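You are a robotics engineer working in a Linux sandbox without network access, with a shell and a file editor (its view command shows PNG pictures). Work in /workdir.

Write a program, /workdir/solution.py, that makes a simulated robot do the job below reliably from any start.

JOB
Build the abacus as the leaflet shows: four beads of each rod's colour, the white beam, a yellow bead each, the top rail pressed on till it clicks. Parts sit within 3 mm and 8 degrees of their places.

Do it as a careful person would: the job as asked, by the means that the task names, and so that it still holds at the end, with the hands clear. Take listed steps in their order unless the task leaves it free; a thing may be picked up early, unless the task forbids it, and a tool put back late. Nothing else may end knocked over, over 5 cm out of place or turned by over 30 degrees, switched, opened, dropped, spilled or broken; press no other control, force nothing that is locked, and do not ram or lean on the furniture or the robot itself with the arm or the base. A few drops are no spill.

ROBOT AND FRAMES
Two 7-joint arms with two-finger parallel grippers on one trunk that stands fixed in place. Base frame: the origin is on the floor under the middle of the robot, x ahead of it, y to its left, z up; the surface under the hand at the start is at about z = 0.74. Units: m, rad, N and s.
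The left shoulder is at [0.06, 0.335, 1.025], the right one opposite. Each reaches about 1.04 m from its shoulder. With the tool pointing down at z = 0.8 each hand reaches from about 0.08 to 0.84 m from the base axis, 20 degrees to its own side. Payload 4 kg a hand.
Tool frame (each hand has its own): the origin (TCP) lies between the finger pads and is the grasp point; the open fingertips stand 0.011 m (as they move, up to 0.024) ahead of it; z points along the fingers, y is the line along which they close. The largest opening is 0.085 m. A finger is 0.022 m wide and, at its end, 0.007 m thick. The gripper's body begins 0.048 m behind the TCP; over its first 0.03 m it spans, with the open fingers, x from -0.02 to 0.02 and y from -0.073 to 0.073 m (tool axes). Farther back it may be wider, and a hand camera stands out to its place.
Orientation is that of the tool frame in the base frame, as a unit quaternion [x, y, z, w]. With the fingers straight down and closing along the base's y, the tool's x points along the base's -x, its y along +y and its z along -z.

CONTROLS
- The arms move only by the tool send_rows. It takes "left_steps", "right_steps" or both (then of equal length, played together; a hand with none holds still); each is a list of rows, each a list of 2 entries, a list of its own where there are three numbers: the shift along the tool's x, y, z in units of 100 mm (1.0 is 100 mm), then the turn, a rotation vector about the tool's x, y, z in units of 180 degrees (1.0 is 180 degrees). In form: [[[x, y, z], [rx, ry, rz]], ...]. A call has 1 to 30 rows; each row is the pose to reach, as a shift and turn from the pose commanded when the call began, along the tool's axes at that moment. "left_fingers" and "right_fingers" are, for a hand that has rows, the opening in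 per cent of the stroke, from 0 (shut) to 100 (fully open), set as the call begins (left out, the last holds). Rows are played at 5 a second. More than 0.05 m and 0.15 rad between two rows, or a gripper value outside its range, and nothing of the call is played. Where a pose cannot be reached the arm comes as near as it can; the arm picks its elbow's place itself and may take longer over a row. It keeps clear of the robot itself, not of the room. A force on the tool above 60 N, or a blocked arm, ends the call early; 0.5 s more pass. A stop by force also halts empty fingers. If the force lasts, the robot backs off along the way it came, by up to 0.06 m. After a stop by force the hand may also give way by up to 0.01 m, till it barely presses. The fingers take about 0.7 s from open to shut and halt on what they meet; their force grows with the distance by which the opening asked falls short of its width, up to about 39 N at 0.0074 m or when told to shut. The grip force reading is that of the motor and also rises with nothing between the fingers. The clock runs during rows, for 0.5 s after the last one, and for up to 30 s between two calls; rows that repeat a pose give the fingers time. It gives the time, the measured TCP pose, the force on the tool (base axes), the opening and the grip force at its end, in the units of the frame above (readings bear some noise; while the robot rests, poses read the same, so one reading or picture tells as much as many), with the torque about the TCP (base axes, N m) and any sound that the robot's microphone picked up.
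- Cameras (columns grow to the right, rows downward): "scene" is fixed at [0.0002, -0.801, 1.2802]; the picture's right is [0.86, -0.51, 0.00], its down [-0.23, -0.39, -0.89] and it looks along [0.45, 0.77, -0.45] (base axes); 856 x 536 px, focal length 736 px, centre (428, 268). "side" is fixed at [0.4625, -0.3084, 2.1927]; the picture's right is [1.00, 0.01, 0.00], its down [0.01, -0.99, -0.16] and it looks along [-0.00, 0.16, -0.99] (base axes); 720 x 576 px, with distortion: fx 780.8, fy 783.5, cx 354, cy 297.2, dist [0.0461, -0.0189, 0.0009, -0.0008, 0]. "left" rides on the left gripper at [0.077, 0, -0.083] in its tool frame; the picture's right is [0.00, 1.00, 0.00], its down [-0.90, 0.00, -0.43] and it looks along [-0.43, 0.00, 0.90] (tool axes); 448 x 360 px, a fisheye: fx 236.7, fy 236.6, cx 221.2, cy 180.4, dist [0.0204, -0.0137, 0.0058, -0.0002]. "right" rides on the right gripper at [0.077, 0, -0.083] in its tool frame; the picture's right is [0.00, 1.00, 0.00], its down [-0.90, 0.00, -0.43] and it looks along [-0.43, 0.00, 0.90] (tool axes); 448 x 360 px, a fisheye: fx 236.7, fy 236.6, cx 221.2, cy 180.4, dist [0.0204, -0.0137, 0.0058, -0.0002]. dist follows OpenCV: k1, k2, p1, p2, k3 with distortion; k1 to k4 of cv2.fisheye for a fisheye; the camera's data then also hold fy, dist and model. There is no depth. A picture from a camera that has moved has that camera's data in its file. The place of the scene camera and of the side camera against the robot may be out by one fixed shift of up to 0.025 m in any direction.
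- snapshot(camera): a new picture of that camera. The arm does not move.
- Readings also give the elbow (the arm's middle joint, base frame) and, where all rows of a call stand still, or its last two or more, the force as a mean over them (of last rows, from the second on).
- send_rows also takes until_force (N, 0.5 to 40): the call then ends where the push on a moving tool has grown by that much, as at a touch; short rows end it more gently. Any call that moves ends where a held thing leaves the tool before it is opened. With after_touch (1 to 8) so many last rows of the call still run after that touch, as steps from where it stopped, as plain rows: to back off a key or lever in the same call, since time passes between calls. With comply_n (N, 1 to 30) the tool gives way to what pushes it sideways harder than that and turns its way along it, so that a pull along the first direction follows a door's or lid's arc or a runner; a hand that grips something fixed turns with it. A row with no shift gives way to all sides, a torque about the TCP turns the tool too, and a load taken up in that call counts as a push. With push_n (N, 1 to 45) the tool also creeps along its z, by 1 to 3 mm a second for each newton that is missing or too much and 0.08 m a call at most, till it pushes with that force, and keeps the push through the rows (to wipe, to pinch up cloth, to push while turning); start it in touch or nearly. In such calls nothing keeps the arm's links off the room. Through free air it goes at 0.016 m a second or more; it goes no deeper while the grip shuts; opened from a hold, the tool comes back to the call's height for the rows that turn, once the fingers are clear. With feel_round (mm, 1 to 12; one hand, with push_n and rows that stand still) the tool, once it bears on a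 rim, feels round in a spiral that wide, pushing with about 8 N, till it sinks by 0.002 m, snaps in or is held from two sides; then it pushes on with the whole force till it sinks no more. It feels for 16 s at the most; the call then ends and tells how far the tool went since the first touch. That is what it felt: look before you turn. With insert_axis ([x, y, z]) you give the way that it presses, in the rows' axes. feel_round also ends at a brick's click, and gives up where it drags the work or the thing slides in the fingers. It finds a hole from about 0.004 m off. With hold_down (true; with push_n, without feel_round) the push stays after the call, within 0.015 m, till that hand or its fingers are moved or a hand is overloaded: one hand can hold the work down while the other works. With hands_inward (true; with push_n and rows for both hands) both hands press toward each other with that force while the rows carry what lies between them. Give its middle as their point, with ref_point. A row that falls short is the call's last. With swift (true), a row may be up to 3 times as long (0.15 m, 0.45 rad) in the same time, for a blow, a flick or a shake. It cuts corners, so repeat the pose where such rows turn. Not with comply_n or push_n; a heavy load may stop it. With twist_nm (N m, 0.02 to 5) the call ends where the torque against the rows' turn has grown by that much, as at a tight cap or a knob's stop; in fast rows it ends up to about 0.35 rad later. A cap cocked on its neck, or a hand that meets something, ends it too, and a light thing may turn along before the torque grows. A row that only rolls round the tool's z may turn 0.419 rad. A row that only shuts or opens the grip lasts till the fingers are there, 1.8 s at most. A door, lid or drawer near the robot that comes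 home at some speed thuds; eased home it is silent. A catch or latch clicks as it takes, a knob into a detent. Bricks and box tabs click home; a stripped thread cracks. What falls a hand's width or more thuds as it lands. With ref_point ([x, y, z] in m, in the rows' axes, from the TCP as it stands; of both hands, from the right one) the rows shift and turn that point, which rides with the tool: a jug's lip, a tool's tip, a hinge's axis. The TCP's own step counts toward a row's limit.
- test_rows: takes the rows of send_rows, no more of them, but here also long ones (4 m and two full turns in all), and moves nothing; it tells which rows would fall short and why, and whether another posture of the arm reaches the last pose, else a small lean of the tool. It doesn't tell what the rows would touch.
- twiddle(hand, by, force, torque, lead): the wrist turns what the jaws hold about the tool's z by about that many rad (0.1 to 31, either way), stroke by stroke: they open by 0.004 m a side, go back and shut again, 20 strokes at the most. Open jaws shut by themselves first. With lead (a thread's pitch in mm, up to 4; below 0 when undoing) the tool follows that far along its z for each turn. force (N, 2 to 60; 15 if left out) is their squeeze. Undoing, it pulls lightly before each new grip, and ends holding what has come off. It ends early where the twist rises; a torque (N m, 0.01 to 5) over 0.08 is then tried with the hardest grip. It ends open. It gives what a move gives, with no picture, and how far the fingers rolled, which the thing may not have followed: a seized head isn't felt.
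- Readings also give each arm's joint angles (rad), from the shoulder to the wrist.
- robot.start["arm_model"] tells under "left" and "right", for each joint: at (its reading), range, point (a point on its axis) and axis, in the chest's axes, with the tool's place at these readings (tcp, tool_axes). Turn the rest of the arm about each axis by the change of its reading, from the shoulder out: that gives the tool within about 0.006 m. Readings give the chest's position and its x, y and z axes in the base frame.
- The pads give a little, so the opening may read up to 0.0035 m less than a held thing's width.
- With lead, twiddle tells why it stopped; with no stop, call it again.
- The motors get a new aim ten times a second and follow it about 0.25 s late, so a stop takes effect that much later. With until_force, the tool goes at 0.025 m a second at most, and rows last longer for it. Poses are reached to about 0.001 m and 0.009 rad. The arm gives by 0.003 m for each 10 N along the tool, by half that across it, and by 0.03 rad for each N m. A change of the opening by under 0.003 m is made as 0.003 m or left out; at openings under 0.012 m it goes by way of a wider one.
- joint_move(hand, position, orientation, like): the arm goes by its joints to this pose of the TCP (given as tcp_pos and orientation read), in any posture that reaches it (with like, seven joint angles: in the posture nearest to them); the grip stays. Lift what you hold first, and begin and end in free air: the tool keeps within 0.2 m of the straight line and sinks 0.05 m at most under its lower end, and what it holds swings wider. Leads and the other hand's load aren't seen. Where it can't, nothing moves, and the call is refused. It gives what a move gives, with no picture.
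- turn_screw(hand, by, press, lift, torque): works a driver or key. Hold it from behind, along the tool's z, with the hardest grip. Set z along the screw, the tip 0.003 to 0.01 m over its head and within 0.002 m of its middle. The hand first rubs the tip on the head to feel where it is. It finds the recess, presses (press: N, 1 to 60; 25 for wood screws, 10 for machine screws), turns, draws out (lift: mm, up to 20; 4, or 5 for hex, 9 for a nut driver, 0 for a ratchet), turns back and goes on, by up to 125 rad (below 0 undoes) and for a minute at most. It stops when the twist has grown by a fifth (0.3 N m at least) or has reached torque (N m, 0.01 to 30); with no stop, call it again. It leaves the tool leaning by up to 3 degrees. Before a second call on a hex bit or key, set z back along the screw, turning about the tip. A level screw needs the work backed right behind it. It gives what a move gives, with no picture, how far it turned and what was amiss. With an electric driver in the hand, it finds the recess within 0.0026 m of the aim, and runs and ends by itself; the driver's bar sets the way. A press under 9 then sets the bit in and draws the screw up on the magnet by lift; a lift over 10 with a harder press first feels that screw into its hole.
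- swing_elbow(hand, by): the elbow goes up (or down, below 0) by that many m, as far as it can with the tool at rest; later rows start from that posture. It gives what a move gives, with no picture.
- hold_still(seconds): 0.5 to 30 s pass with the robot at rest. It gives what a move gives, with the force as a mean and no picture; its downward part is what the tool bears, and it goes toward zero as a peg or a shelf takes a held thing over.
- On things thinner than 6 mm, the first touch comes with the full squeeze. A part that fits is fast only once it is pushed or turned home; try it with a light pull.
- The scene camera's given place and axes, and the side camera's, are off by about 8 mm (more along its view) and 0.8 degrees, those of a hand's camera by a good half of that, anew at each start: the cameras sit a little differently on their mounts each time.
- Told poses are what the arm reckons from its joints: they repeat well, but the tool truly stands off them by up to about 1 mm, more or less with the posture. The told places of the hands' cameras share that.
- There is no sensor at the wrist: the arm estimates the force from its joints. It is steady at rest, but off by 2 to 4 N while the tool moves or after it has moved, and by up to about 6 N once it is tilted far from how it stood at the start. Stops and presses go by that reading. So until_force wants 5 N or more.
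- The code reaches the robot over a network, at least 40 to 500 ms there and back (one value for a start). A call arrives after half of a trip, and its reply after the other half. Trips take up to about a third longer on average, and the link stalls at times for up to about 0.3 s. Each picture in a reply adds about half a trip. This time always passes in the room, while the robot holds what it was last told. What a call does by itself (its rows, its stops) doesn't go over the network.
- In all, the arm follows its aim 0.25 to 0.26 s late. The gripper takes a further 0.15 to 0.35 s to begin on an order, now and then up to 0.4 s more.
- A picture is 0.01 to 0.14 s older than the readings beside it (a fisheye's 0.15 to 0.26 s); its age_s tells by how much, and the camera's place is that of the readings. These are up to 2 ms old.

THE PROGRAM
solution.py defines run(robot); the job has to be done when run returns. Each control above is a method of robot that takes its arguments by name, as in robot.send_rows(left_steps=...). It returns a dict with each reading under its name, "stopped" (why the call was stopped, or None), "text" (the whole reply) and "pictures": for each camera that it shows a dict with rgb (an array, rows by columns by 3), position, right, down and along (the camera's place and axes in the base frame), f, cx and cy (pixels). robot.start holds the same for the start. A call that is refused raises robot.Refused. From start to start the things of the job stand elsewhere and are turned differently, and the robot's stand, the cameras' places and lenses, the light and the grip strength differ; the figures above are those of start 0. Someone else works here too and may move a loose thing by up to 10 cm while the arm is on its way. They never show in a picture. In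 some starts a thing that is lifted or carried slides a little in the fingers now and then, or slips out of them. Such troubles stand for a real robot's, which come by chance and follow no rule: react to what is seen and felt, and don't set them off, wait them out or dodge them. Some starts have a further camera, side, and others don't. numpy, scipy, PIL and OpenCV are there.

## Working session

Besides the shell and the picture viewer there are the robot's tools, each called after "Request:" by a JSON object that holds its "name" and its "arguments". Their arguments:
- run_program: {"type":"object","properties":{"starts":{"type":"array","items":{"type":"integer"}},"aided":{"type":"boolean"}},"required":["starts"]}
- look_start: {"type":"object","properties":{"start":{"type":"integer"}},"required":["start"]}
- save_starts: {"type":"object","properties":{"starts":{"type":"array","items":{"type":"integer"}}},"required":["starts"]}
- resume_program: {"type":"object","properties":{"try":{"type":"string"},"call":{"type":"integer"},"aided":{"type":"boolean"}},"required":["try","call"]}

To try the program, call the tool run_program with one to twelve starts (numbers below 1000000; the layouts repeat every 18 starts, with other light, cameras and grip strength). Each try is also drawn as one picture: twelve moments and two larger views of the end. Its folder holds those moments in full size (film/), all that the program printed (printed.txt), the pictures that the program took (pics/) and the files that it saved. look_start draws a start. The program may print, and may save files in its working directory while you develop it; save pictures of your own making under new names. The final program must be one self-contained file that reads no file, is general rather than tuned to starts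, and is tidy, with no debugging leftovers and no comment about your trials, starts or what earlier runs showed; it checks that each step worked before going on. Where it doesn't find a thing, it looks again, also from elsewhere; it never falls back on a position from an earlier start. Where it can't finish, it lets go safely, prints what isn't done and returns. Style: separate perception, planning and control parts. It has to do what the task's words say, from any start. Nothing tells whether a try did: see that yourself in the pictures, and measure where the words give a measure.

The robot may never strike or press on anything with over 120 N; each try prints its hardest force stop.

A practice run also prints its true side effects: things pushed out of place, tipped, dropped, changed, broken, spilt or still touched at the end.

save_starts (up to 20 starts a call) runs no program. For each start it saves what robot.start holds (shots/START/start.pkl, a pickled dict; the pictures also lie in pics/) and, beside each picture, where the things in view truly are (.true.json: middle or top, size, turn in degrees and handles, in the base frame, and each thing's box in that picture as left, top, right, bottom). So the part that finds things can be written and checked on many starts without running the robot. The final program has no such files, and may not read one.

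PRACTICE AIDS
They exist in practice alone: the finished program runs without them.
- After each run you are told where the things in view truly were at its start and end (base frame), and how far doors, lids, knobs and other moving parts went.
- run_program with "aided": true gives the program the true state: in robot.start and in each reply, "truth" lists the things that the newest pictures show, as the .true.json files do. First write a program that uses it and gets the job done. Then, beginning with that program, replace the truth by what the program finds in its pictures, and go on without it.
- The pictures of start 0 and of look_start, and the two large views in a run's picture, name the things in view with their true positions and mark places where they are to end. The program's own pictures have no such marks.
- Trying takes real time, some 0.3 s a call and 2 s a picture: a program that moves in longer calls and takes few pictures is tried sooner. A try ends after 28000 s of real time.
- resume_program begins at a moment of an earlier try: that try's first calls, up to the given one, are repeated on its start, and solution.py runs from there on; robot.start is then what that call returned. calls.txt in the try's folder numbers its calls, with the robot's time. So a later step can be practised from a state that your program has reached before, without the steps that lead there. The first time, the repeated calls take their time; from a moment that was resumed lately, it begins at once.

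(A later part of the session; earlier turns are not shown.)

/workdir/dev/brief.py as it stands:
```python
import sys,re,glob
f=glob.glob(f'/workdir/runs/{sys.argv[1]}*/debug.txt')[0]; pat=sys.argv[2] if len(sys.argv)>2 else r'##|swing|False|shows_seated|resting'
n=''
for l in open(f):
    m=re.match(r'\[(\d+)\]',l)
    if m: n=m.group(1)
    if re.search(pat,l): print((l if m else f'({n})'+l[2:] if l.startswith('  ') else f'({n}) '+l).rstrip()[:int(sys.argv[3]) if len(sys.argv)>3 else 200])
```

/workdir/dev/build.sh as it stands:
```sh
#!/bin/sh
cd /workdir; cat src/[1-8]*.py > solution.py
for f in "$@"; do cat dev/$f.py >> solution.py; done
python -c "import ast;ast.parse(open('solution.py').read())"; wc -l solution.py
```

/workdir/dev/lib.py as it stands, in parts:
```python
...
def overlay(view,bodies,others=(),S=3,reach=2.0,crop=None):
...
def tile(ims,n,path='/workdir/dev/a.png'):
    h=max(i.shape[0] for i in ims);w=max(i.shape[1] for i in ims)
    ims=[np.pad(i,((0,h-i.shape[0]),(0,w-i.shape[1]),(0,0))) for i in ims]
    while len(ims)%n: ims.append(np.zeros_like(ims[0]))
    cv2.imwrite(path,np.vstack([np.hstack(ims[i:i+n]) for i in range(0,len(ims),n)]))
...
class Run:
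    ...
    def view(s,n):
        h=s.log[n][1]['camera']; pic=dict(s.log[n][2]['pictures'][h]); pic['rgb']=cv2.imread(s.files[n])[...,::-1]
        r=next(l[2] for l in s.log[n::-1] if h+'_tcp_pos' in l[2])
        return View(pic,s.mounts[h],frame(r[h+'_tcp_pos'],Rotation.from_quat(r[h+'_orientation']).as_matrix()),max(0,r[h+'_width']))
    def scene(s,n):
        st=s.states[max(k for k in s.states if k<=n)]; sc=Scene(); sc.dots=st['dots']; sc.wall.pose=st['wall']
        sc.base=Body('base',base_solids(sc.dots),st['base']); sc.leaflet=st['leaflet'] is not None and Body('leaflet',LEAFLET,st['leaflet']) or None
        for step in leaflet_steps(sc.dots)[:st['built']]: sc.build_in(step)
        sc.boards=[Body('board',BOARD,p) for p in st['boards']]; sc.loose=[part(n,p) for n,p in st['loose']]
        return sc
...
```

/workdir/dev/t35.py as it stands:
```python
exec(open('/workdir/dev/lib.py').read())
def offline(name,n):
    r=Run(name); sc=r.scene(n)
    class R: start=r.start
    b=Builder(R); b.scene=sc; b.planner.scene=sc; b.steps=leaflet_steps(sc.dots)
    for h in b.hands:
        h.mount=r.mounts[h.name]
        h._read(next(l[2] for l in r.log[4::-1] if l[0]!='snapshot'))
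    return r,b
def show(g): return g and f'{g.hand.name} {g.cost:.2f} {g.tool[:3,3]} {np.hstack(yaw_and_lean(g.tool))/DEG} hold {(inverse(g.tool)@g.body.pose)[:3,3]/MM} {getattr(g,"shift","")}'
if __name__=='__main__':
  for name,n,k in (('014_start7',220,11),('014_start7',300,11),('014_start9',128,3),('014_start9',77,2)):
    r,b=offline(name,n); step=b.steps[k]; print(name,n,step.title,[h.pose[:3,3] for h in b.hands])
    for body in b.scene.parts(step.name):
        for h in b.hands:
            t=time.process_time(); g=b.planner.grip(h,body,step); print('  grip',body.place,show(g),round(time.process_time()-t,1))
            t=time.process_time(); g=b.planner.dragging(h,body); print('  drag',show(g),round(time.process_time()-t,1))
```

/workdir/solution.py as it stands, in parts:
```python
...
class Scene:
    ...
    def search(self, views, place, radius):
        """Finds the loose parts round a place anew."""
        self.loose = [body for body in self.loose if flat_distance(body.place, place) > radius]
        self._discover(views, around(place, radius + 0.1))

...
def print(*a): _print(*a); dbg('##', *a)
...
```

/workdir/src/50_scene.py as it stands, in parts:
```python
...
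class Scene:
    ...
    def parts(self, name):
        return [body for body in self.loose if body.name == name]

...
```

```bash
cd /workdir && tail -3 runs/015_start7/calls.txt; python - <<'E'
import re,base64,pickle
s=open('/workdir/runs/015_start7/solution.py').read()
st=pickle.loads(base64.b64decode(re.search(r'b64decode\("([^"]*)"',s).group(1)))[1]
S=pickle.load(open('/workdir/runs/014_start7/states.pkl','rb'))
import numpy as np
print([k for k in S if len(S[k]['loose'])==len(st['loose']) and np.allclose(S[k]['base'],st['base'],atol=1e-9)])
print(s[-300:])
E
python dev/mkresume.py 014_start7 249
```

```text
369 920.1 s send_rows
370 920.6 s snapshot
371 924.2 s send_rows
[247, 249, 251, 253, 255, 257, 259, 261, 263, 265, 268, 270, 272, 274, 276, 278, 280, 282, 284, 286]
ld_still(seconds=0.5))
    PRELUDE(self)
    while self.steps and self.do_step(self.steps[0]): self.scene.build_in(self.steps.pop(0))
Builder.build = _resumed
_rinit = Recorder.__init__
def _rnew(s, robot): _rinit(s, robot); s.start = _START; LOG[0] = ('start', {}, _START)
Recorder.__init__ = _rnew

2095 solution.py
```

Request:
{"name": "resume_program", "arguments": {"try": "runs/014_start7", "call": 249}}

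```text
start 7: the program ran to its end; ended at 953 s after 137 calls; force stops 0; side effects: none; picture: runs/019_start7/film.png
truly, at the start (base frame, m): abacus base middle [0.56, -0.026, 0.824], turned 174.0 degrees; red bead middle [0.76, 0.101, 0.751], turned 165.0 degrees; red bead middle [0.788, 0.261, 0.757], turned -5.0 degrees; red bead middle [0.622, 0.106, 0.753], turned 165.0 degrees; red bead middle [0.573, -0.178, 0.757], turned 3.0 degrees; yellow bead middle [0.658, 0.19, 0.757], turned 16.0 degrees; blue bead middle [0.824, 0.37, 0.753], turned -63.0 degrees; blue bead middle [0.657, 0.358, 0.757], turned 81.0 degrees; blue bead middle [0.53, 0.25, 0.757], turned -29.0 degrees; blue bead middle [0.584, -0.324, 0.757], turned -128.0 degrees; yellow bead middle [0.444, 0.243, 0.749], turned -98.0 degrees; green bead middle [0.829, -0.32, 0.753], turned 102.0 degrees; green bead middle [0.43, 0.144, 0.749], turned 79.0 degrees; green bead middle [0.638, -0.203, 0.757], turned -135.0 degrees; green bead middle [0.421, -0.26, 0.749], turned 137.0 degrees; yellow bead middle [0.512, -0.185, 0.754], turned 142.0 degrees
truly, at the end (base frame, m): abacus base middle [0.56, -0.026, 0.824], turned 174.0 degrees; red bead middle [0.604, -0.03, 0.811], turned -137.0 degrees; red bead middle [0.604, -0.031, 0.793], turned -17.0 degrees; red bead middle [0.604, -0.031, 0.829], turned 28.0 degrees; red bead middle [0.604, -0.03, 0.775], turned 1.0 degrees; yellow bead middle [0.604, -0.03, 0.875], turned 10.0 degrees; blue bead middle [0.56, -0.026, 0.829], turned -114.0 degrees; blue bead middle [0.56, -0.026, 0.775], turned 77.0 degrees; blue bead middle [0.56, -0.026, 0.811], turned -35.0 degrees; blue bead middle [0.56, -0.026, 0.793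], turned -124.0 degrees; yellow bead middle [0.56, -0.026, 0.875], turned -105.0 degrees; green bead middle [0.515, -0.021, 0.829], turned -117.0 degrees; green bead middle [0.515, -0.021, 0.793], turned 113.0 degrees; green bead middle [0.515, -0.021, 0.775], turned -144.0 degrees; green bead middle [0.515, -0.021, 0.811], turned 132.0 degrees; yellow bead middle [0.515, -0.021, 0.875], turned 127.0 degrees
green bead 4: it lay where no hand could grip it.
white beam: it slipped out of the right hand.
The abacus is built.
```

```bash
cd /workdir && python dev/brief.py 019_start7 '.' 220 | sed -E 's/ q \[[^]]*\]//; s/ey \S+//' | grep -v holes_show | awk -F'[][()]' '$2>=3 && $2<=24' | cut -c1-200
```

```text
[3] send_rows left 8 {} t 623.0 [0.4198, 0.3596, 1.0608]  w 0.0851 F [2.5, -0.9, -1.1] []
[4] send_rows right 20 {'right_fingers': 0.0} t 628.7 [0.8552, -0.2967, 0.8254]  w 0.0 F [0.6, -1.4, -0.5] []
[5] send_rows right 14 {'until_force': 9} t 632.4 [0.8884, -0.2635, 0.7868]  w 0.0 F [2.5, -1.9, -0.5] []
[6] send_rows right 9 {'until_force': 6} t 635.2 [0.8892, -0.2639, 0.7823]  w 0.0 F [1.8, -1.9, 1.0] ['stopped in row 9 (right hand): the force on the tool change
[7] send_rows right 22 {'until_force': 20} t 640.5 [0.8393, -0.3507, 0.7797]  w 0.0 F [1.0, -0.7, -0.8] []
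[8] send_rows right 2 {} t 641.8 [0.8392, -0.3504, 0.7856]  w 0.0 F [1.0, -0.4, 0.1] []
[9] send_rows right 2 {} t 643.1 [0.8226, -0.3665, 0.805]  w 0.0 F [1.5, -0.2, 1.0] []
[10] send_rows right 14 {} t 646.9 [0.7217, -0.3041, 0.9542]  w 0.0 F [0.7, -4.3, 0.3] []
[11] send_rows right 2 {'right_fingers': 99.99999999999999} t 649.1 [0.7218, -0.3042, 0.9541]  w 0.0851 F [1.0, -3.7, 0.6] []
[12] snap right
[13] send_rows right 14 {} t 653.5 [0.7425, -0.3632, 0.9416]  w 0.0851 F [0.3, -0.4, -1.6] []
[14] snap right
[15] send_rows right 14 {} t 657.9 [0.7421, -0.3035, 0.9425]  w 0.0851 F [0.1, -2.8, 0.3] []
[16] snap right
[17] send_rows right 14 {} t 662.2 [0.736, -0.2456, 0.9416]  w 0.0851 F [1.8, -1.6, -1.2] []
[18] snap right
(18)  search 7.5s n=9 beam [ 705.4 -298.9  754. ] yaw -88.0 tilt 0.0; rail [ 770.4 -298.4  757. ] yaw 88.0 tilt 0.0; green [ 878.4 -289.4  749. ] yaw -0.0 tilt 0.0
(18) ## green bead 4: it lay where no hand could grip it.
(18)  choose_grip 1.4s right cost 3.86 open 0.049 green [ 878.4 -289.4  749. ] yaw -0.0 tilt 0.0 yaw/lean [-135.   -0.   36.    0.] hold [-4.   0.  18.9] [34. -0.]
[19] send_rows right 14 {'right_fingers': 57.64705882352941} t 675.9 [0.8476, -0.3206, 0.9462]  w 0.0493 F [1.8, -1.1, -1.2] []
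[20] snap right
(20)  check_base 0.0s None [559.9 -24.7 740. ] yaw 173.7 tilt 0.0 [96.63  1.  ]
(20)  review 0.5s n=9 green [ 878.6 -289.4  749. ] yaw 0.0 tilt 0.0
(20)  choose_grip 0.2s right cost 3.75 open 0.049 green [ 878.6 -289.4  749. ] yaw 0.0 tilt 0.0 yaw/lean [-135.    0.   36.    0.] hold [-4.   0.  18.9] [34.  0.]
[21] send_rows right 5 {'right_fingers': 57.64705882352941} t 679.1 [0.8478, -0.3199, 0.8149]  w 0.0493 F [1.7, -2.3, -0.8] []
[22] snap right
(22)  check_base 0.0s None [559.9 -24.7 740. ] yaw 173.7 tilt 0.0 [0. 0.]
(22)  review 0.8s n=9 green [ 878.6 -289.5  749. ] yaw -0.0 tilt 0.0
(22)  choose_grip 0.2s right cost 3.74 open 0.049 green [ 878.6 -289.5  749. ] yaw -0.0 tilt 0.0 yaw/lean [-135.    0.   36.    0.] hold [-4.   0.  18.9] [34. -0.]
[23] send_rows right 9 {'until_force': 9, 'right_fingers': 57.64705882352941} t 684.3 [0.8729, -0.295, 0.7655]  w 0.0493 F [0.3, -2.4, 1.0] []
[24] snap right
(24)  still_there 0.1s True [ 878.3 -289.9  749. ] yaw -0.0 tilt 0.0 [475.2    0.97]
```

```bash
cd /workdir && sh dev/build.sh dev
```

```text
2076 solution.py
```

Request:
{"name": "run_program", "arguments": {"starts": [33,18,19,20,21,22,23,24]}}

```text
start 33: the program ran to its end; ended at 978 s after 393 calls; force stops 0; side effects: none; picture: runs/020_start33/film.png
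truly, at the start (base frame, m): abacus base middle [0.54, 0.071, 0.824], turned 54.0 degrees; red bead middle [0.762, 0.445, 0.757], turned 132.0 degrees; red bead middle [0.611, 0.419, 0.757], turned 164.0 degrees; red bead middle [0.614, 0.223, 0.757], turned 54.0 degrees; red bead middle [0.712, -0.126, 0.757], turned 178.0 degrees; yellow bead middle [0.67, 0.445, 0.757], turned 30.0 degrees; blue bead middle [0.681, 0.321, 0.757], turned -22.0 degrees; blue bead middle [0.605, 0.345, 0.757], turned -90.0 degrees; blue bead middle [0.403, 0.347, 0.749], turned -152.0 degrees; blue bead middle [0.408, -0.122, 0.749], turned -57.0 degrees; yellow bead middle [0.539, 0.493, 0.749], turned 180.0 degrees; green bead middle [0.791, -0.199, 0.749], turned -22.0 degrees; green bead middle [0.316, 0.379, 0.749], turned 69.0 degrees; green bead middle [0.598, -0.337, 0.752], turned 85.0 degrees; green bead middle [0.513, -0.196, 0.757], turned -102.0 degrees; yellow bead middle [0.495, -0.289, 0.757], turned -40.0 degrees
truly, at the end (base frame, m): abacus base middle [0.54, 0.07, 0.824], turned 54.0 degrees; red bead middle [0.513, 0.034, 0.829], turned 122.0 degrees; red bead middle [0.514, 0.034, 0.793], turned -155.0 degrees; red bead middle [0.514, 0.034, 0.811], turned 64.0 degrees; red bead middle [0.513, 0.034, 0.775], turned -92.0 degrees; yellow bead middle [0.54, 0.071, 0.875], turned 69.0 degrees; blue bead middle [0.54, 0.071, 0.793], turned -28.0 degrees; blue bead middle [0.54, 0.071, 0.775], turned -97.0 degrees; blue bead middle [0.54, 0.071, 0.829], turned -98.0 degrees; blue bead middle [0.541, 0.071, 0.811], turned 4.0 degrees; yellow bead middle [0.567, 0.107, 0.875], turned -68.0 degrees; green bead middle [0.567, 0.107, 0.829], turned 30.0 degrees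; green bead middle [0.567, 0.106, 0.811], turned 118.0 degrees; green bead middle [0.567, 0.106, 0.793], turned -166.0 degrees; green bead middle [0.567, 0.107, 0.775], turned -40.0 degrees; yellow bead middle [0.514, 0.034, 0.875], turned -31.0 degrees
yellow bead on the green rod: it slipped out of the left hand.
yellow bead on the green rod: none that a hand can grip is known, looking again.
The abacus is built.

start 18: the program ran to its end; ended at 742 s after 340 calls; force stops 0; side effects: none; picture: runs/020_start18/film.png
truly, at the start (base frame, m): abacus base middle [0.559, -0.051, 0.824], turned 140.0 degrees; red bead middle [0.713, 0.164, 0.757], turned -18.0 degrees; red bead middle [0.755, 0.323, 0.757], turned 122.0 degrees; red bead middle [0.645, 0.195, 0.757], turned 174.0 degrees; red bead middle [0.57, -0.189, 0.757], turned 75.0 degrees; yellow bead middle [0.648, 0.357, 0.757], turned -90.0 degrees; blue bead middle [0.659, 0.262, 0.757], turned -15.0 degrees; blue bead middle [0.576, 0.164, 0.757], turned -146.0 degrees; blue bead middle [0.316, 0.163, 0.749], turned -53.0 degrees; blue bead middle [0.486, -0.188, 0.757], turned 1.0 degrees; yellow bead middle [0.546, 0.317, 0.757], turned -90.0 degrees; green bead middle [0.582, -0.295, 0.757], turned -90.0 degrees; green bead middle [0.51, 0.185, 0.757], turned 14.0 degrees; green bead middle [0.584, -0.432, 0.754], turned -100.0 degrees; green bead middle [0.373, -0.267, 0.749], turned -116.0 degrees; yellow bead middle [0.309, -0.236, 0.749], turned -106.0 degrees
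truly, at the end (base frame, m): abacus base middle [0.559, -0.051, 0.824], turned 140.0 degrees; red bead middle [0.594, -0.081, 0.811], turned -18.0 degrees; red bead middle [0.594, -0.081, 0.829], turned 128.0 degrees; red bead middle [0.594, -0.081, 0.793], turned 133.0 degrees; red bead middle [0.593, -0.081, 0.775], turned 32.0 degrees; yellow bead middle [0.559, -0.051, 0.875], turned -87.0 degrees; blue bead middle [0.559, -0.052, 0.793], turned -58.0 degrees; blue bead middle [0.559, -0.052, 0.811], turned -137.0 degrees; blue bead middle [0.56, -0.051, 0.829], turned -91.0 degrees; blue bead middle [0.559, -0.052, 0.775], turned -34.0 degrees; yellow bead middle [0.594, -0.08, 0.875], turned -130.0 degrees; green bead middle [0.525, -0.022, 0.793], turned -151.0 degrees; green bead middle [0.525, -0.022, 0.775], turned -24.0 degrees; green bead middle [0.525, -0.022, 0.829], turned -34.0 degrees; green bead middle [0.525, -0.022, 0.811], turned -133.0 degrees; yellow bead middle [0.525, -0.022, 0.875], turned -102.0 degrees
green bead 2: it does not show between the fingers.
The abacus is built.

start 19: the program ran to its end; ended at 748 s after 326 calls; force stops 0; side effects: none; picture: runs/020_start19/film.png
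truly, at the start (base frame, m): abacus base middle [0.57, -0.036, 0.824], turned -148.0 degrees; red bead middle [0.674, 0.157, 0.757], turned 1.0 degrees; red bead middle [0.805, 0.219, 0.757], turned 81.0 degrees; red bead middle [0.811, 0.289, 0.757], turned 55.0 degrees; red bead middle [0.615, -0.186, 0.757], turned 90.0 degrees; yellow bead middle [0.786, 0.374, 0.753], turned -12.0 degrees; blue bead middle [0.628, 0.258, 0.757], turned 162.0 degrees; blue bead middle [0.788, 0.12, 0.757], turned -77.0 degrees; blue bead middle [0.417, 0.207, 0.749], turned 100.0 degrees; blue bead middle [0.565, -0.413, 0.757], turned 140.0 degrees; yellow bead middle [0.529, 0.338, 0.757], turned 71.0 degrees; green bead middle [0.613, -0.268, 0.757], turned 145.0 degrees; green bead middle [0.531, 0.164, 0.757], turned 36.0 degrees; green bead middle [0.643, -0.436, 0.752], turned -123.0 degrees; green bead middle [0.482, -0.255, 0.749], turned 74.0 degrees; yellow bead middle [0.451, -0.393, 0.749], turned 42.0 degrees
truly, at the end (base frame, m): abacus base middle [0.57, -0.036, 0.824], turned -149.0 degrees; red bead middle [0.609, -0.013, 0.793], turned 33.0 degrees; red bead middle [0.609, -0.013, 0.829], turned 113.0 degrees; red bead middle [0.609, -0.013, 0.811], turned 71.0 degrees; red bead middle [0.608, -0.013, 0.775], turned 116.0 degrees; yellow bead middle [0.532, -0.059, 0.875], turned -57.0 degrees; blue bead middle [0.57, -0.036, 0.793], turned -171.0 degrees; blue bead middle [0.571, -0.036, 0.829], turned -59.0 degrees; blue bead middle [0.57, -0.036, 0.811], turned 111.0 degrees; blue bead middle [0.57, -0.036, 0.775], turned 164.0 degrees; yellow bead middle [0.609, -0.012, 0.875], turned 103.0 degrees; green bead middle [0.532, -0.06, 0.775],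 turned 173.0 degrees; green bead middle [0.532, -0.06, 0.811], turned 73.0 degrees; green bead middle [0.532, -0.059, 0.829], turned 2.0 degrees; green bead middle [0.532, -0.06, 0.793], turned 77.0 degrees; yellow bead middle [0.571, -0.036, 0.875], turned 112.0 degrees
The abacus is built.

start 20: the program ran to its end; ended at 722 s after 326 calls; force stops 0; side effects: none; picture: runs/020_start20/film.png
truly, at the start (base frame, m): abacus base middle [0.608, 0.019, 0.824], turned -167.0 degrees; red bead middle [0.76, 0.27, 0.757], turned -160.0 degrees; red bead middle [0.869, 0.354, 0.757], turned -103.0 degrees; red bead middle [0.7, 0.167, 0.757], turned -139.0 degrees; red bead middle [0.697, -0.129, 0.757], turned -154.0 degrees; yellow bead middle [0.748, 0.406, 0.757], turned 145.0 degrees; blue bead middle [0.847, 0.271, 0.757], turned 47.0 degrees; blue bead middle [0.688, 0.273, 0.757], turned 150.0 degrees; blue bead middle [0.618, 0.187, 0.757], turned -18.0 degrees; blue bead middle [0.611, -0.21, 0.757], turned 170.0 degrees; yellow bead middle [0.514, 0.206, 0.749], turned -30.0 degrees; green bead middle [0.686, -0.204, 0.757], turned 67.0 degrees; green bead middle [0.546, 0.284, 0.749], turned 51.0 degrees; green bead middle [0.696, -0.359, 0.757], turned 75.0 degrees; green bead middle [0.491, -0.314, 0.749], turned 121.0 degrees; yellow bead middle [0.532, -0.191, 0.749], turned -87.0 degrees
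truly, at the end (base frame, m): abacus base middle [0.609, 0.018, 0.824], turned -167.0 degrees; red bead middle [0.653, 0.028, 0.793], turned -155.0 degrees; red bead middle [0.653, 0.029, 0.829], turned -84.0 degrees; red bead middle [0.653, 0.029, 0.775], turned -81.0 degrees; red bead middle [0.653, 0.028, 0.811], turned -143.0 degrees; yellow bead middle [0.566, 0.009, 0.875], turned 158.0 degrees; blue bead middle [0.61, 0.018, 0.829], turned 64.0 degrees; blue bead middle [0.609, 0.019, 0.775], turned 146.0 degrees; blue bead middle [0.609, 0.019, 0.793], turned -22.0 degrees; blue bead middle [0.609, 0.018, 0.811], turned -174.0 degrees; yellow bead middle [0.653, 0.029, 0.875], turned -17.0 degrees; green bead middle [0.565, 0.008, 0.793], turned 65.0 degrees; green bead middle [0.565, 0.008, 0.811], turned 66.0 degrees; green bead middle [0.565, 0.008, 0.775], turned 85.0 degrees; green bead middle [0.565, 0.008, 0.829], turned 119.0 degrees; yellow bead middle [0.609, 0.018, 0.875], turned -74.0 degrees
The abacus is built.

start 21: the program ran to its end; ended at 709 s after 319 calls; force stops 0; side effects: none; picture: runs/020_start21/film.png
truly, at the start (base frame, m): abacus base middle [0.556, -0.006, 0.824], turned -161.0 degrees; red bead middle [0.796, 0.25, 0.757], turned -112.0 degrees; red bead middle [0.768, 0.103, 0.752], turned -60.0 degrees; red bead middle [0.83, 0.316, 0.753], turned -120.0 degrees; red bead middle [0.622, -0.209, 0.757], turned -67.0 degrees; yellow bead middle [0.687, 0.132, 0.757], turned 134.0 degrees; blue bead middle [0.706, 0.243, 0.757], turned -11.0 degrees; blue bead middle [0.765, 0.182, 0.757], turned -123.0 degrees; blue bead middle [0.386, 0.203, 0.749], turned 53.0 degrees; blue bead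 middle [0.606, -0.444, 0.749], turned -71.0 degrees; yellow bead middle [0.533, 0.31, 0.757], turned -149.0 degrees; green bead middle [0.815, -0.293, 0.752], turned 100.0 degrees; green bead middle [0.554, 0.248, 0.757], turned 101.0 degrees; green bead middle [0.673, -0.263, 0.757], turned 98.0 degrees; green bead middle [0.474, -0.434, 0.749], turned 73.0 degrees; yellow bead middle [0.51, -0.24, 0.757], turned 155.0 degrees
truly, at the end (base frame, m): abacus base middle [0.556, -0.006, 0.824], turned -161.0 degrees; red bead middle [0.598, 0.009, 0.793], turned -87.0 degrees; red bead middle [0.598, 0.009, 0.811], turned 13.0 degrees; red bead middle [0.598, 0.009, 0.829], turned -93.0 degrees; red bead middle [0.598, 0.009, 0.775], turned -50.0 degrees; yellow bead middle [0.513, -0.02, 0.875], turned 138.0 degrees; blue bead middle [0.556, -0.006, 0.775], turned 10.0 degrees; blue bead middle [0.555, -0.006, 0.811], turned -116.0 degrees; blue bead middle [0.556, -0.006, 0.793], turned 55.0 degrees; blue bead middle [0.556, -0.006, 0.829], turned 41.0 degrees; yellow bead middle [0.556, -0.005, 0.875], turned -130.0 degrees; green bead middle [0.513, -0.021, 0.829], turned 100.0 degrees; green bead middle [0.513, -0.02, 0.793], turned 113.0 degrees; green bead middle [0.513, -0.02, 0.811], turned 155.0 degrees; green bead middle [0.513, -0.021, 0.775], turned 84.0 degrees; yellow bead middle [0.599, 0.009, 0.875], turned 159.0 degrees
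The abacus is built.

start 22: the program ran to its end; ended at 775 s after 321 calls; force stops 0; side effects: none; picture: runs/020_start22/film.png
truly, at the start (base frame, m): abacus base middle [0.561, -0.046, 0.824], turned -178.0 degrees; red bead middle [0.731, 0.106, 0.753], turned -109.0 degrees; red bead middle [0.792, 0.273, 0.757], turned 15.0 degrees; red bead middle [0.651, 0.273, 0.757], turned -11.0 degrees; red bead middle [0.596, -0.166, 0.753], turned -106.0 degrees; yellow bead middle [0.633, 0.334, 0.757], turned 140.0 degrees; blue bead middle [0.666, 0.12, 0.757], turned -19.0 degrees; blue bead middle [0.779, 0.377, 0.752], turned -71.0 degrees; blue bead middle [0.568, 0.312, 0.757], turned -76.0 degrees; blue bead middle [0.447, -0.193, 0.749], turned -126.0 degrees; yellow bead middle [0.401, 0.279, 0.749], turned 21.0 degrees; green bead middle [0.632, -0.295, 0.757], turned -90.0 degrees; green bead middle [0.46, 0.197, 0.749], turned 4.0 degrees; green bead middle [0.614, -0.361, 0.757], turned -54.0 degrees; green bead middle [0.376, -0.239, 0.749], turned -93.0 degrees; yellow bead middle [0.549, -0.236, 0.757], turned -44.0 degrees
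truly, at the end (base frame, m): abacus base middle [0.561, -0.046, 0.824], turned -178.0 degrees; red bead middle [0.606, -0.045, 0.811], turned -46.0 degrees; red bead middle [0.606, -0.045, 0.793], turned 16.0 degrees; red bead middle [0.606, -0.045, 0.775], turned 71.0 degrees; red bead middle [0.606, -0.045, 0.829], turned 130.0 degrees; yellow bead middle [0.561, -0.046, 0.875], turned 142.0 degrees; blue bead middle [0.561, -0.047, 0.811], turned -20.0 degrees; blue bead middle [0.562, -0.046, 0.829], turned -131.0 degrees; blue bead middle [0.561, -0.046, 0.793], turned -75.0 degrees; blue bead middle [0.562, -0.046, 0.775], turned -108.0 degrees; yellow bead middle [0.516, -0.047, 0.875], turned 22.0 degrees; green bead middle [0.516, -0.047, 0.793], turned -86.0 degrees; green bead middle [0.516, -0.047, 0.811], turned 9.0 degrees; green bead middle [0.516, -0.048, 0.775], turned -52.0 degrees; green bead middle [0.517, -0.047, 0.829], turned -93.0 degrees; yellow bead middle [0.606, -0.045, 0.875], turned -42.0 degrees
The abacus is built.

start 23: the program ran to its end; ended at 799 s after 326 calls; force stops 0; side effects: none; picture: runs/020_start23/film.png
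truly, at the start (base frame, m): abacus base middle [0.595, 0.002, 0.824], turned -162.0 degrees; red bead middle [0.733, 0.21, 0.757], turned 139.0 degrees; red bead middle [0.795, 0.355, 0.757], turned 179.0 degrees; red bead middle [0.637, 0.177, 0.757], turned 147.0 degrees; red bead middle [0.655, -0.166, 0.753], turned 171.0 degrees; yellow bead middle [0.776, 0.146, 0.757], turned 57.0 degrees; blue bead middle [0.651, 0.277, 0.757], turned -33.0 degrees; blue bead middle [0.818, 0.28, 0.757], turned 53.0 degrees; blue bead middle [0.464, 0.137, 0.749], turned -110.0 degrees; blue bead middle [0.444, -0.222, 0.749], turned -138.0 degrees; yellow bead middle [0.511, 0.327, 0.753], turned 120.0 degrees; green bead middle [0.554, -0.176, 0.757], turned 113.0 degrees; green bead middle [0.536, 0.15, 0.757], turned 154.0 degrees; green bead middle [0.622, -0.355, 0.757], turned -13.0 degrees; green bead middle [0.426, -0.367, 0.749], turned 167.0 degrees; yellow bead middle [0.485, -0.331, 0.749], turned 172.0 degrees
truly, at the end (base frame, m): abacus base middle [0.595, 0.002, 0.824], turned -162.0 degrees; red bead middle [0.637, 0.016, 0.793], turned 148.0 degrees; red bead middle [0.637, 0.017, 0.811], turned -180.0 degrees; red bead middle [0.637, 0.016, 0.775], turned -119.0 degrees; red bead middle [0.638, 0.016, 0.829], turned 101.0 degrees; yellow bead middle [0.638, 0.017, 0.875], turned 75.0 degrees; blue bead middle [0.594, 0.002, 0.775], turned -19.0 degrees; blue bead middle [0.595, 0.003, 0.829], turned 70.0 degrees; blue bead middle [0.595, 0.002, 0.793], turned -105.0 degrees; blue bead middle [0.595, 0.002, 0.811], turned -154.0 degrees; yellow bead middle [0.551, -0.012, 0.875], turned 142.0 degrees; green bead middle [0.552, -0.011, 0.793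], turned 120.0 degrees; green bead middle [0.552, -0.012, 0.811], turned 180.0 degrees; green bead middle [0.552, -0.011, 0.775], turned -6.0 degrees; green bead middle [0.552, -0.012, 0.829], turned -171.0 degrees; yellow bead middle [0.595, 0.002, 0.875], turned -170.0 degrees
The abacus is built.

start 24: the program ran to its end; ended at 1011 s after 403 calls; force stops 0; side effects: none; picture: runs/020_start24/film.png
truly, at the start (base frame, m): abacus base middle [0.587, 0.036, 0.824], turned -19.0 degrees; red bead middle [0.708, 0.149, 0.751], turned -45.0 degrees; red bead middle [0.641, 0.424, 0.753], turned 82.0 degrees; red bead middle [0.41, 0.025, 0.749], turned -7.0 degrees; red bead middle [0.751, -0.261, 0.757], turned 36.0 degrees; yellow bead middle [0.776, 0.423, 0.754], turned 180.0 degrees; blue bead middle [0.645, 0.155, 0.752], turned 149.0 degrees; blue bead middle [0.663, 0.27, 0.757], turned 179.0 degrees; blue bead middle [0.583, 0.226, 0.757], turned -42.0 degrees; blue bead middle [0.513, -0.351, 0.757], turned -43.0 degrees; yellow bead middle [0.578, 0.434, 0.749], turned 61.0 degrees; green bead middle [0.612, -0.384, 0.757], turned 84.0 degrees; green bead middle [0.364, 0.364, 0.749], turned -123.0 degrees; green bead middle [0.616, -0.32, 0.757], turned 85.0 degrees; green bead middle [0.528, -0.197, 0.757], turned -123.0 degrees; yellow bead middle [0.386, -0.215, 0.749], turned 138.0 degrees
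truly, at the end (base frame, m): abacus base middle [0.587, 0.036, 0.824], turned -19.0 degrees; red bead middle [0.544, 0.05, 0.811], turned -25.0 degrees; red bead middle [0.545, 0.05, 0.829], turned -28.0 degrees; red bead middle [0.544, 0.05, 0.775], turned 77.0 degrees; red bead middle [0.544, 0.05, 0.793], turned 15.0 degrees; yellow bead middle [0.63, 0.021, 0.875], turned 95.0 degrees; blue bead middle [0.587, 0.035, 0.829], turned 64.0 degrees; blue bead middle [0.587, 0.036, 0.793], turned 172.0 degrees; blue bead middle [0.587, 0.035, 0.775], turned -35.0 degrees; blue bead middle [0.587, 0.036, 0.811], turned -62.0 degrees; yellow bead middle [0.545, 0.05, 0.875], turned -48.0 degrees; green bead middle [0.63, 0.021, 0.793], turned 78.0 degrees; green bead middle [0.63, 0.021, 0.829], turned -147.0 degrees; green bead middle [0.63, 0.021, 0.775], turned 65.0 degrees; green bead middle [0.63, 0.021, 0.811], turned -131.0 degrees; yellow bead middle [0.587, 0.035, 0.875], turned 124.0 degrees
top rail: none that a hand can grip is known, looking again.
top rail: it slipped out of the right hand.
The abacus is built.
```

```bash
cd /workdir; python dev/brief.py 020_start33 '##|search|take_stock|^      (yellow|beam|rail)|heard|choose_grip.*yellow|dragging' 230 | sed -E 's/ q \[[^]]*\]//; s/ey \S+//' | tail -28; echo; python dev/brief.py 020_start24 '##|search|take_stock|^      (rail)|heard|choose_grip.*rail|review.*n=[01] |handover|resting|line_up.*None' 230 | sed -E 's/ q \[[^]]*\]//; s/ey \S+//' | tail -32
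```

```text
(46)  take_stock 39.9s
(46)    beam [ 655.3 -198.5  754. ] yaw -88.1 tilt 0.0
(46)    rail [ 717.  -275.4  757. ] yaw -84.3 tilt 0.0
(46)    yellow [671.5 446.  757. ] yaw -0.0 tilt 0.0
(46)    yellow [540.1 494.1 749. ] yaw 0.0 tilt 0.0
(46)    yellow [ 495.4 -287.3  757. ] yaw 0.0 tilt 0.0
(259)  choose_grip 1.8s right cost 0.22 open 0.049 yellow [ 495.2 -288.1  757. ] yaw -0.0 tilt 0.0 yaw/lean [-135.    0.   -0.    0.] hold [ 0.   0.  15.9] [ 0. -0.]
(261)  choose_grip 0.1s right cost 0.19 open 0.049 yellow [ 495.6 -287.2  757. ] yaw -0.0 tilt 0.0 yaw/lean [-135.    0.   -0.    0.] hold [ 0.   0.  15.9] [-0. -0.]
(263)  choose_grip 0.2s right cost 0.19 open 0.049 yellow [ 495.7 -287.5  757. ] yaw -0.0 tilt 0.0 yaw/lean [-135.    0.   -0.    0.] hold [-0.   0.  15.9] [0. 0.]
(274)  choose_grip 0.9s left cost 0.23 open 0.049 yellow [671.6 447.4 757. ] yaw -0.0 tilt 0.0 yaw/lean [180.   0.   0.   0.] hold [ 0.  -0.  15.9] [ 0. -0.]
(277)  choose_grip 0.2s left cost 0.23 open 0.049 yellow [671.2 447.2 757. ] yaw -0.0 tilt 0.0 yaw/lean [180.   0.   0.   0.] hold [ 0.   0.  15.9] [0. 0.]
(279)  choose_grip 0.2s left cost 0.23 open 0.049 yellow [671.1 446.9 757. ] yaw 0.0 tilt 0.0 yaw/lean [180.   0.  -0.   0.] hold [ 0.   0.  15.9] [-0.  0.]
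(292)  choose_grip 0.2s left cost 0.33 open 0.049 yellow [540.1 494.1 749. ] yaw 0.0 tilt 0.0 yaw/lean [-105.   -0.   -0.    0.] hold [ 0.   0.  15.9] [-0.  0.]
(294)  choose_grip 0.2s left cost 0.24 open 0.049 yellow [540.3 494.4 749. ] yaw 0.0 tilt 0.0 yaw/lean [-105.   -0.   -0.    0.] hold [ 0.   0.  15.9] [-0.  0.]
(296)  choose_grip 0.2s left cost 0.24 open 0.049 yellow [540.5 494.6 749. ] yaw -0.0 tilt 0.0 yaw/lean [-105.   -0.    0.    0.] hold [-0.   0.  15.9] [-0. -0.]
[301] send_rows left 17 {} t 745.5 [0.56, 0.2117, 0.9561]  w 0.0 F [-1.1, 0.6, 0.5] ['heard: thud', 'stopped in row 13 (left hand): the held thing left the tool; the commanded
(301) ## yellow bead on the green rod: it slipped out of the left hand.
(310)  search 1.1s n=1
(310) ## yellow bead on the green rod: none that a hand can grip is known, looking again.
(352)  take_stock 26.5s
(352)    rail [ 716.7 -275.2  757. ] yaw -84.3 tilt 0.0
(352)    yellow [867.4 432.8 749. ] yaw -0.0 tilt 0.0
(352)  choose_grip 31.8s left cost 2.07 open 0.049 yellow [867.4 432.8 749. ] yaw -0.0 tilt 0.0 yaw/lean [-180.   -0.   24.    0.] hold [ 0.   0.  20.4] [23.  0.]
(355)  choose_grip 0.2s left cost 2.07 open 0.049 yellow [867.7 433.6 749. ] yaw -0.0 tilt 0.0 yaw/lean [180.   0.  24.   0.] hold [ 0.   0.  20.4] [23.  0.]
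(357)  choose_grip 0.2s left cost 2.07 open 0.049 yellow [867.6 433.4 749. ] yaw -0.0 tilt 0.0 yaw/lean [-180.   -0.   24.    0.] hold [-0.  -0.  20.4] [23. -0.]
[389] send_rows right 8 {'push_n': 30} t 969.4 [0.5403, 0.0715, 0.9383]  w 0.0 F [-5.9, -4.2, 29.3] ['heard: snap']
(393) ## The abacus is built.

(47)  take_stock 41.6s
(47)    rail [ 829.  -315.8  749. ] yaw -94.8 tilt 0.0
(302) ## top rail: none that a hand can grip is known, looking again.
(345)  take_stock 27.4s
(345)    rail [ 828.9 -315.1  748.2] yaw 85.0 tilt 1.0
(345)  choose_grip 33.5s right cost 12.26 open 0.039 rail [ 828.9 -315.1  748.2] yaw 85.0 tilt 1.0 yaw/lean [85. 13.  1.  0.] hold [-85.    0.   21.1] [  0. -12.]
(348)  review 0.3s n=1 rail [ 829.6 -315.9  749.2] yaw 85.2 tilt 2.3
(348)  choose_grip 0.3s right cost 11.06 open 0.039 rail [ 829.6 -315.9  749.2] yaw 85.2 tilt 2.3 yaw/lean [85. 10. -0.  0.] hold [-85.    0.   19.6] [  0. -12.]
(350)  review 0.5s n=1 rail [ 829.7 -316.   746.3] yaw 85.2 tilt 2.6
(350)  choose_grip 0.1s right cost 12.36 open 0.039 rail [ 829.7 -316.   746.3] yaw 85.2 tilt 2.6 yaw/lean [85. 10. -1.  0.] hold [-85.   -0.   25.6] [  0. -12.]
(355) ## top rail: it slipped out of the right hand.
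(364)  search 8.6s n=4 rail [ 743.8 -295.3  761. ] yaw -77.8 tilt 90.0
(364)  choose_grip 0.4s right cost 4.24 open 0.031 rail [ 743.8 -295.3  761. ] yaw -77.8 tilt 90.0 yaw/lean [-78.   0.  -0.   0.] hold [-10.    0.   12.9] [ -0. -57.]
(366)  choose_grip 0.2s right cost 4.20 open 0.031 rail [ 743.5 -295.   761. ] yaw -77.8 tilt 90.0 yaw/lean [-78.   0.   0.   0.] hold [-10.    0.   12.9] [  0. -57.]
(368)  choose_grip 0.1s right cost 4.20 open 0.031 rail [ 743.6 -295.3  761. ] yaw -77.7 tilt 90.0 yaw/lean [-78.   0.   0.   0.] hold [-10.    0.   12.9] [  0. -57.]
(372)  line_up 0.0s None
(372)  handover 0.1s 4.21 [ 540. -200.  970.] yaw 40.0 tilt 135.0 taking [50.  -0.  16.6] yaw -0.0 tilt 180.0
[399] send_rows left 8 {'push_n': 30} t 1003.7 [0.5878, 0.0352, 0.9388]  w 0.0 F [-7.1, 4.6, 29.5] ['heard: snap']
(403) ## The abacus is built.
```

View /workdir/runs/020_start24/film.png

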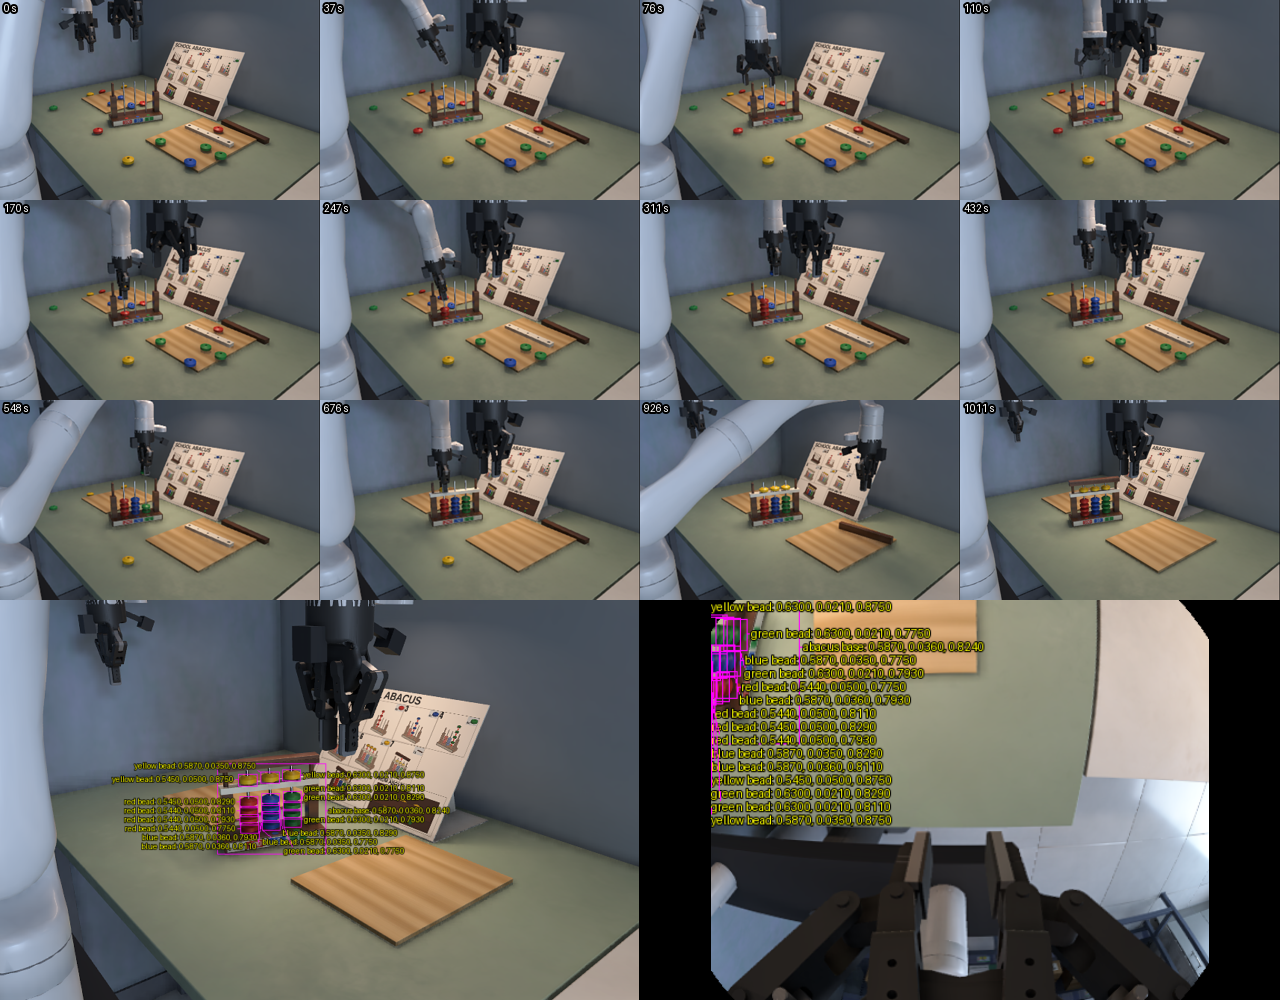

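```bash
cd /workdir && python dev/brief.py 020_start24 '^      (board|leaflet|rail)' 200; python dev/brief.py 020_start24 '.' 220 | sed -E 's/ q \[[^]]*\]//; s/ey \S+//' | grep -v holes_show | awk -F'[][()]' '$2>=349 && $2<=356' | cut -c1-200; python dev/brief.py 014_start6 'choose_grip.*rail|^      (board|rail)' 200; cat > dev/t49.py <<'E'
exec(open('/workdir/dev/t35.py').read().split("if __name__")[0])
r,b=offline('020_start24',302)
ims=[]
for n in (348,350,352):
    v=r.view(n); sc=r.scene(n+1); ims.append(overlay(v,sc.parts('rail')+sc.boards,[sc.base],S=2))
tile(ims,2)
E
python dev/t49.py
```

```text
(47)    leaflet [827.9  21.3 746.2] yaw 0.0 tilt 30.8
(47)    board [671.7 290.3 739.9] yaw 0.0 tilt 0.0
(47)    board [ 659.5 -259.4  739.8] yaw 0.4 tilt 0.0
(47)    rail [ 829.  -315.8  749. ] yaw -94.8 tilt 0.0
(345)    leaflet [827.9  21.3 746.2] yaw 0.0 tilt 30.8
(345)    board [ 659.3 -258.9  739.9] yaw 0.5 tilt 0.0
(345)    board [671.9 289.7 740. ] yaw -0.1 tilt 0.0
(345)    rail [ 828.9 -315.1  748.2] yaw 85.0 tilt 1.0
[349] send_rows right 5 {'right_fingers': 45.88235294117648} t 883.9 [0.8095, -0.3991, 0.8276]  w 0.0392 F [-1.3, -0.5, 0.9] []
[350] snap right
(350)  check_base 0.0s None [587.9  36.2 739.7] yaw -19.0 tilt 0.1 [0. 0.]
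(350)  review 0.5s n=1 rail [ 829.7 -316.   746.3] yaw 85.2 tilt 2.6
(350)  choose_grip 0.1s right cost 12.36 open 0.039 rail [ 829.7 -316.   746.3] yaw 85.2 tilt 2.6 yaw/lean [85. 10. -1.  0.] hold [-85.   -0.   25.6] [  0. -12.]
[351] send_rows right 8 {'until_force': 9, 'right_fingers': 45.88235294117648} t 888.4 [0.8182, -0.401, 0.769]  w 0.0392 F [-1.1, 2.0, -0.3] []
[352] snap right
(352)  still_there 0.1s True [ 829.6 -315.7  746.3] yaw 85.0 tilt 2.6 [771.52   0.79]
[353] send_rows right 2 {'right_fingers': 0.0} t 891.1 [0.8184, -0.401, 0.7702]  w 0.0268 F [0.2, 3.2, 1.5] []
[354] send_rows right 6 {} t 893.2 [0.8177, -0.4012, 0.8297]  w 0.0268 F [-1.1, 0.8, -2.2] []
[355] send_rows right 27 {} t 895.9 [0.7568, -0.3628, 0.9669]  w 0.0 F [1.5, 2.2, 0.0] ['stopped in row 9 (right hand): the held thing left the tool; the commanded
(355) ## top rail: it slipped out of the right hand.
[356] send_rows right 13 {} t 899.4 [0.6067, -0.357, 0.9538]  w 0.0 F [2.6, 1.9, 0.6] []
(46)    board [671.5 289.8 739.6] yaw -0.0 tilt 0.0
(46)    board [ 658.3 -261.6  739.8] yaw 0.4 tilt 0.0
(46)    rail [ 828.1 -317.9  749. ] yaw 85.2 tilt 0.0
(308)  choose_grip 0.6s right cost 12.59 open 0.039 rail [ 828.8 -317.7  749. ] yaw 85.0 tilt 0.0 yaw/lean [85. 12. -0.  0.] hold [-85.   -0.   21.1] [ -0. -12.]
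(311)  choose_grip 0.3s right cost 11.64 open 0.039 rail [ 828.7 -318.2  749. ] yaw 85.2 tilt 0.0 yaw/lean [85. 12.  0.  0.] hold [-85.    0.   21.1] [  0. -12.]
(313)  choose_grip 0.1s right cost 11.71 open 0.039 rail [ 828.8 -318.3  749. ] yaw 85.1 tilt 0.0 yaw/lean [85. 12.  0.  0.] hold [-85.    0.   21.1] [  0. -12.]
(324)  choose_grip 0.2s right cost 0.13 open 0.039 rail [330.1 -49.7 749. ] yaw -90.0 tilt 0.0 yaw/lean [-90.   0.   0.   0.] hold [-10.    0.   16.6] [0. 0.]
(326)  choose_grip 0.1s right cost 0.10 open 0.039 rail [330.7 -49.7 749. ] yaw -89.8 tilt 0.0 yaw/lean [-90.   0.   0.   0.] hold [-10.    0.   16.6] [0. 0.]
(328)  choose_grip 0.1s right cost 0.10 open 0.039 rail [330.9 -49.8 749. ] yaw -89.9 tilt 0.0 yaw/lean [-90.  -0.   0.   0.] hold [-10.    0.   16.6] [-0.  0.]
```

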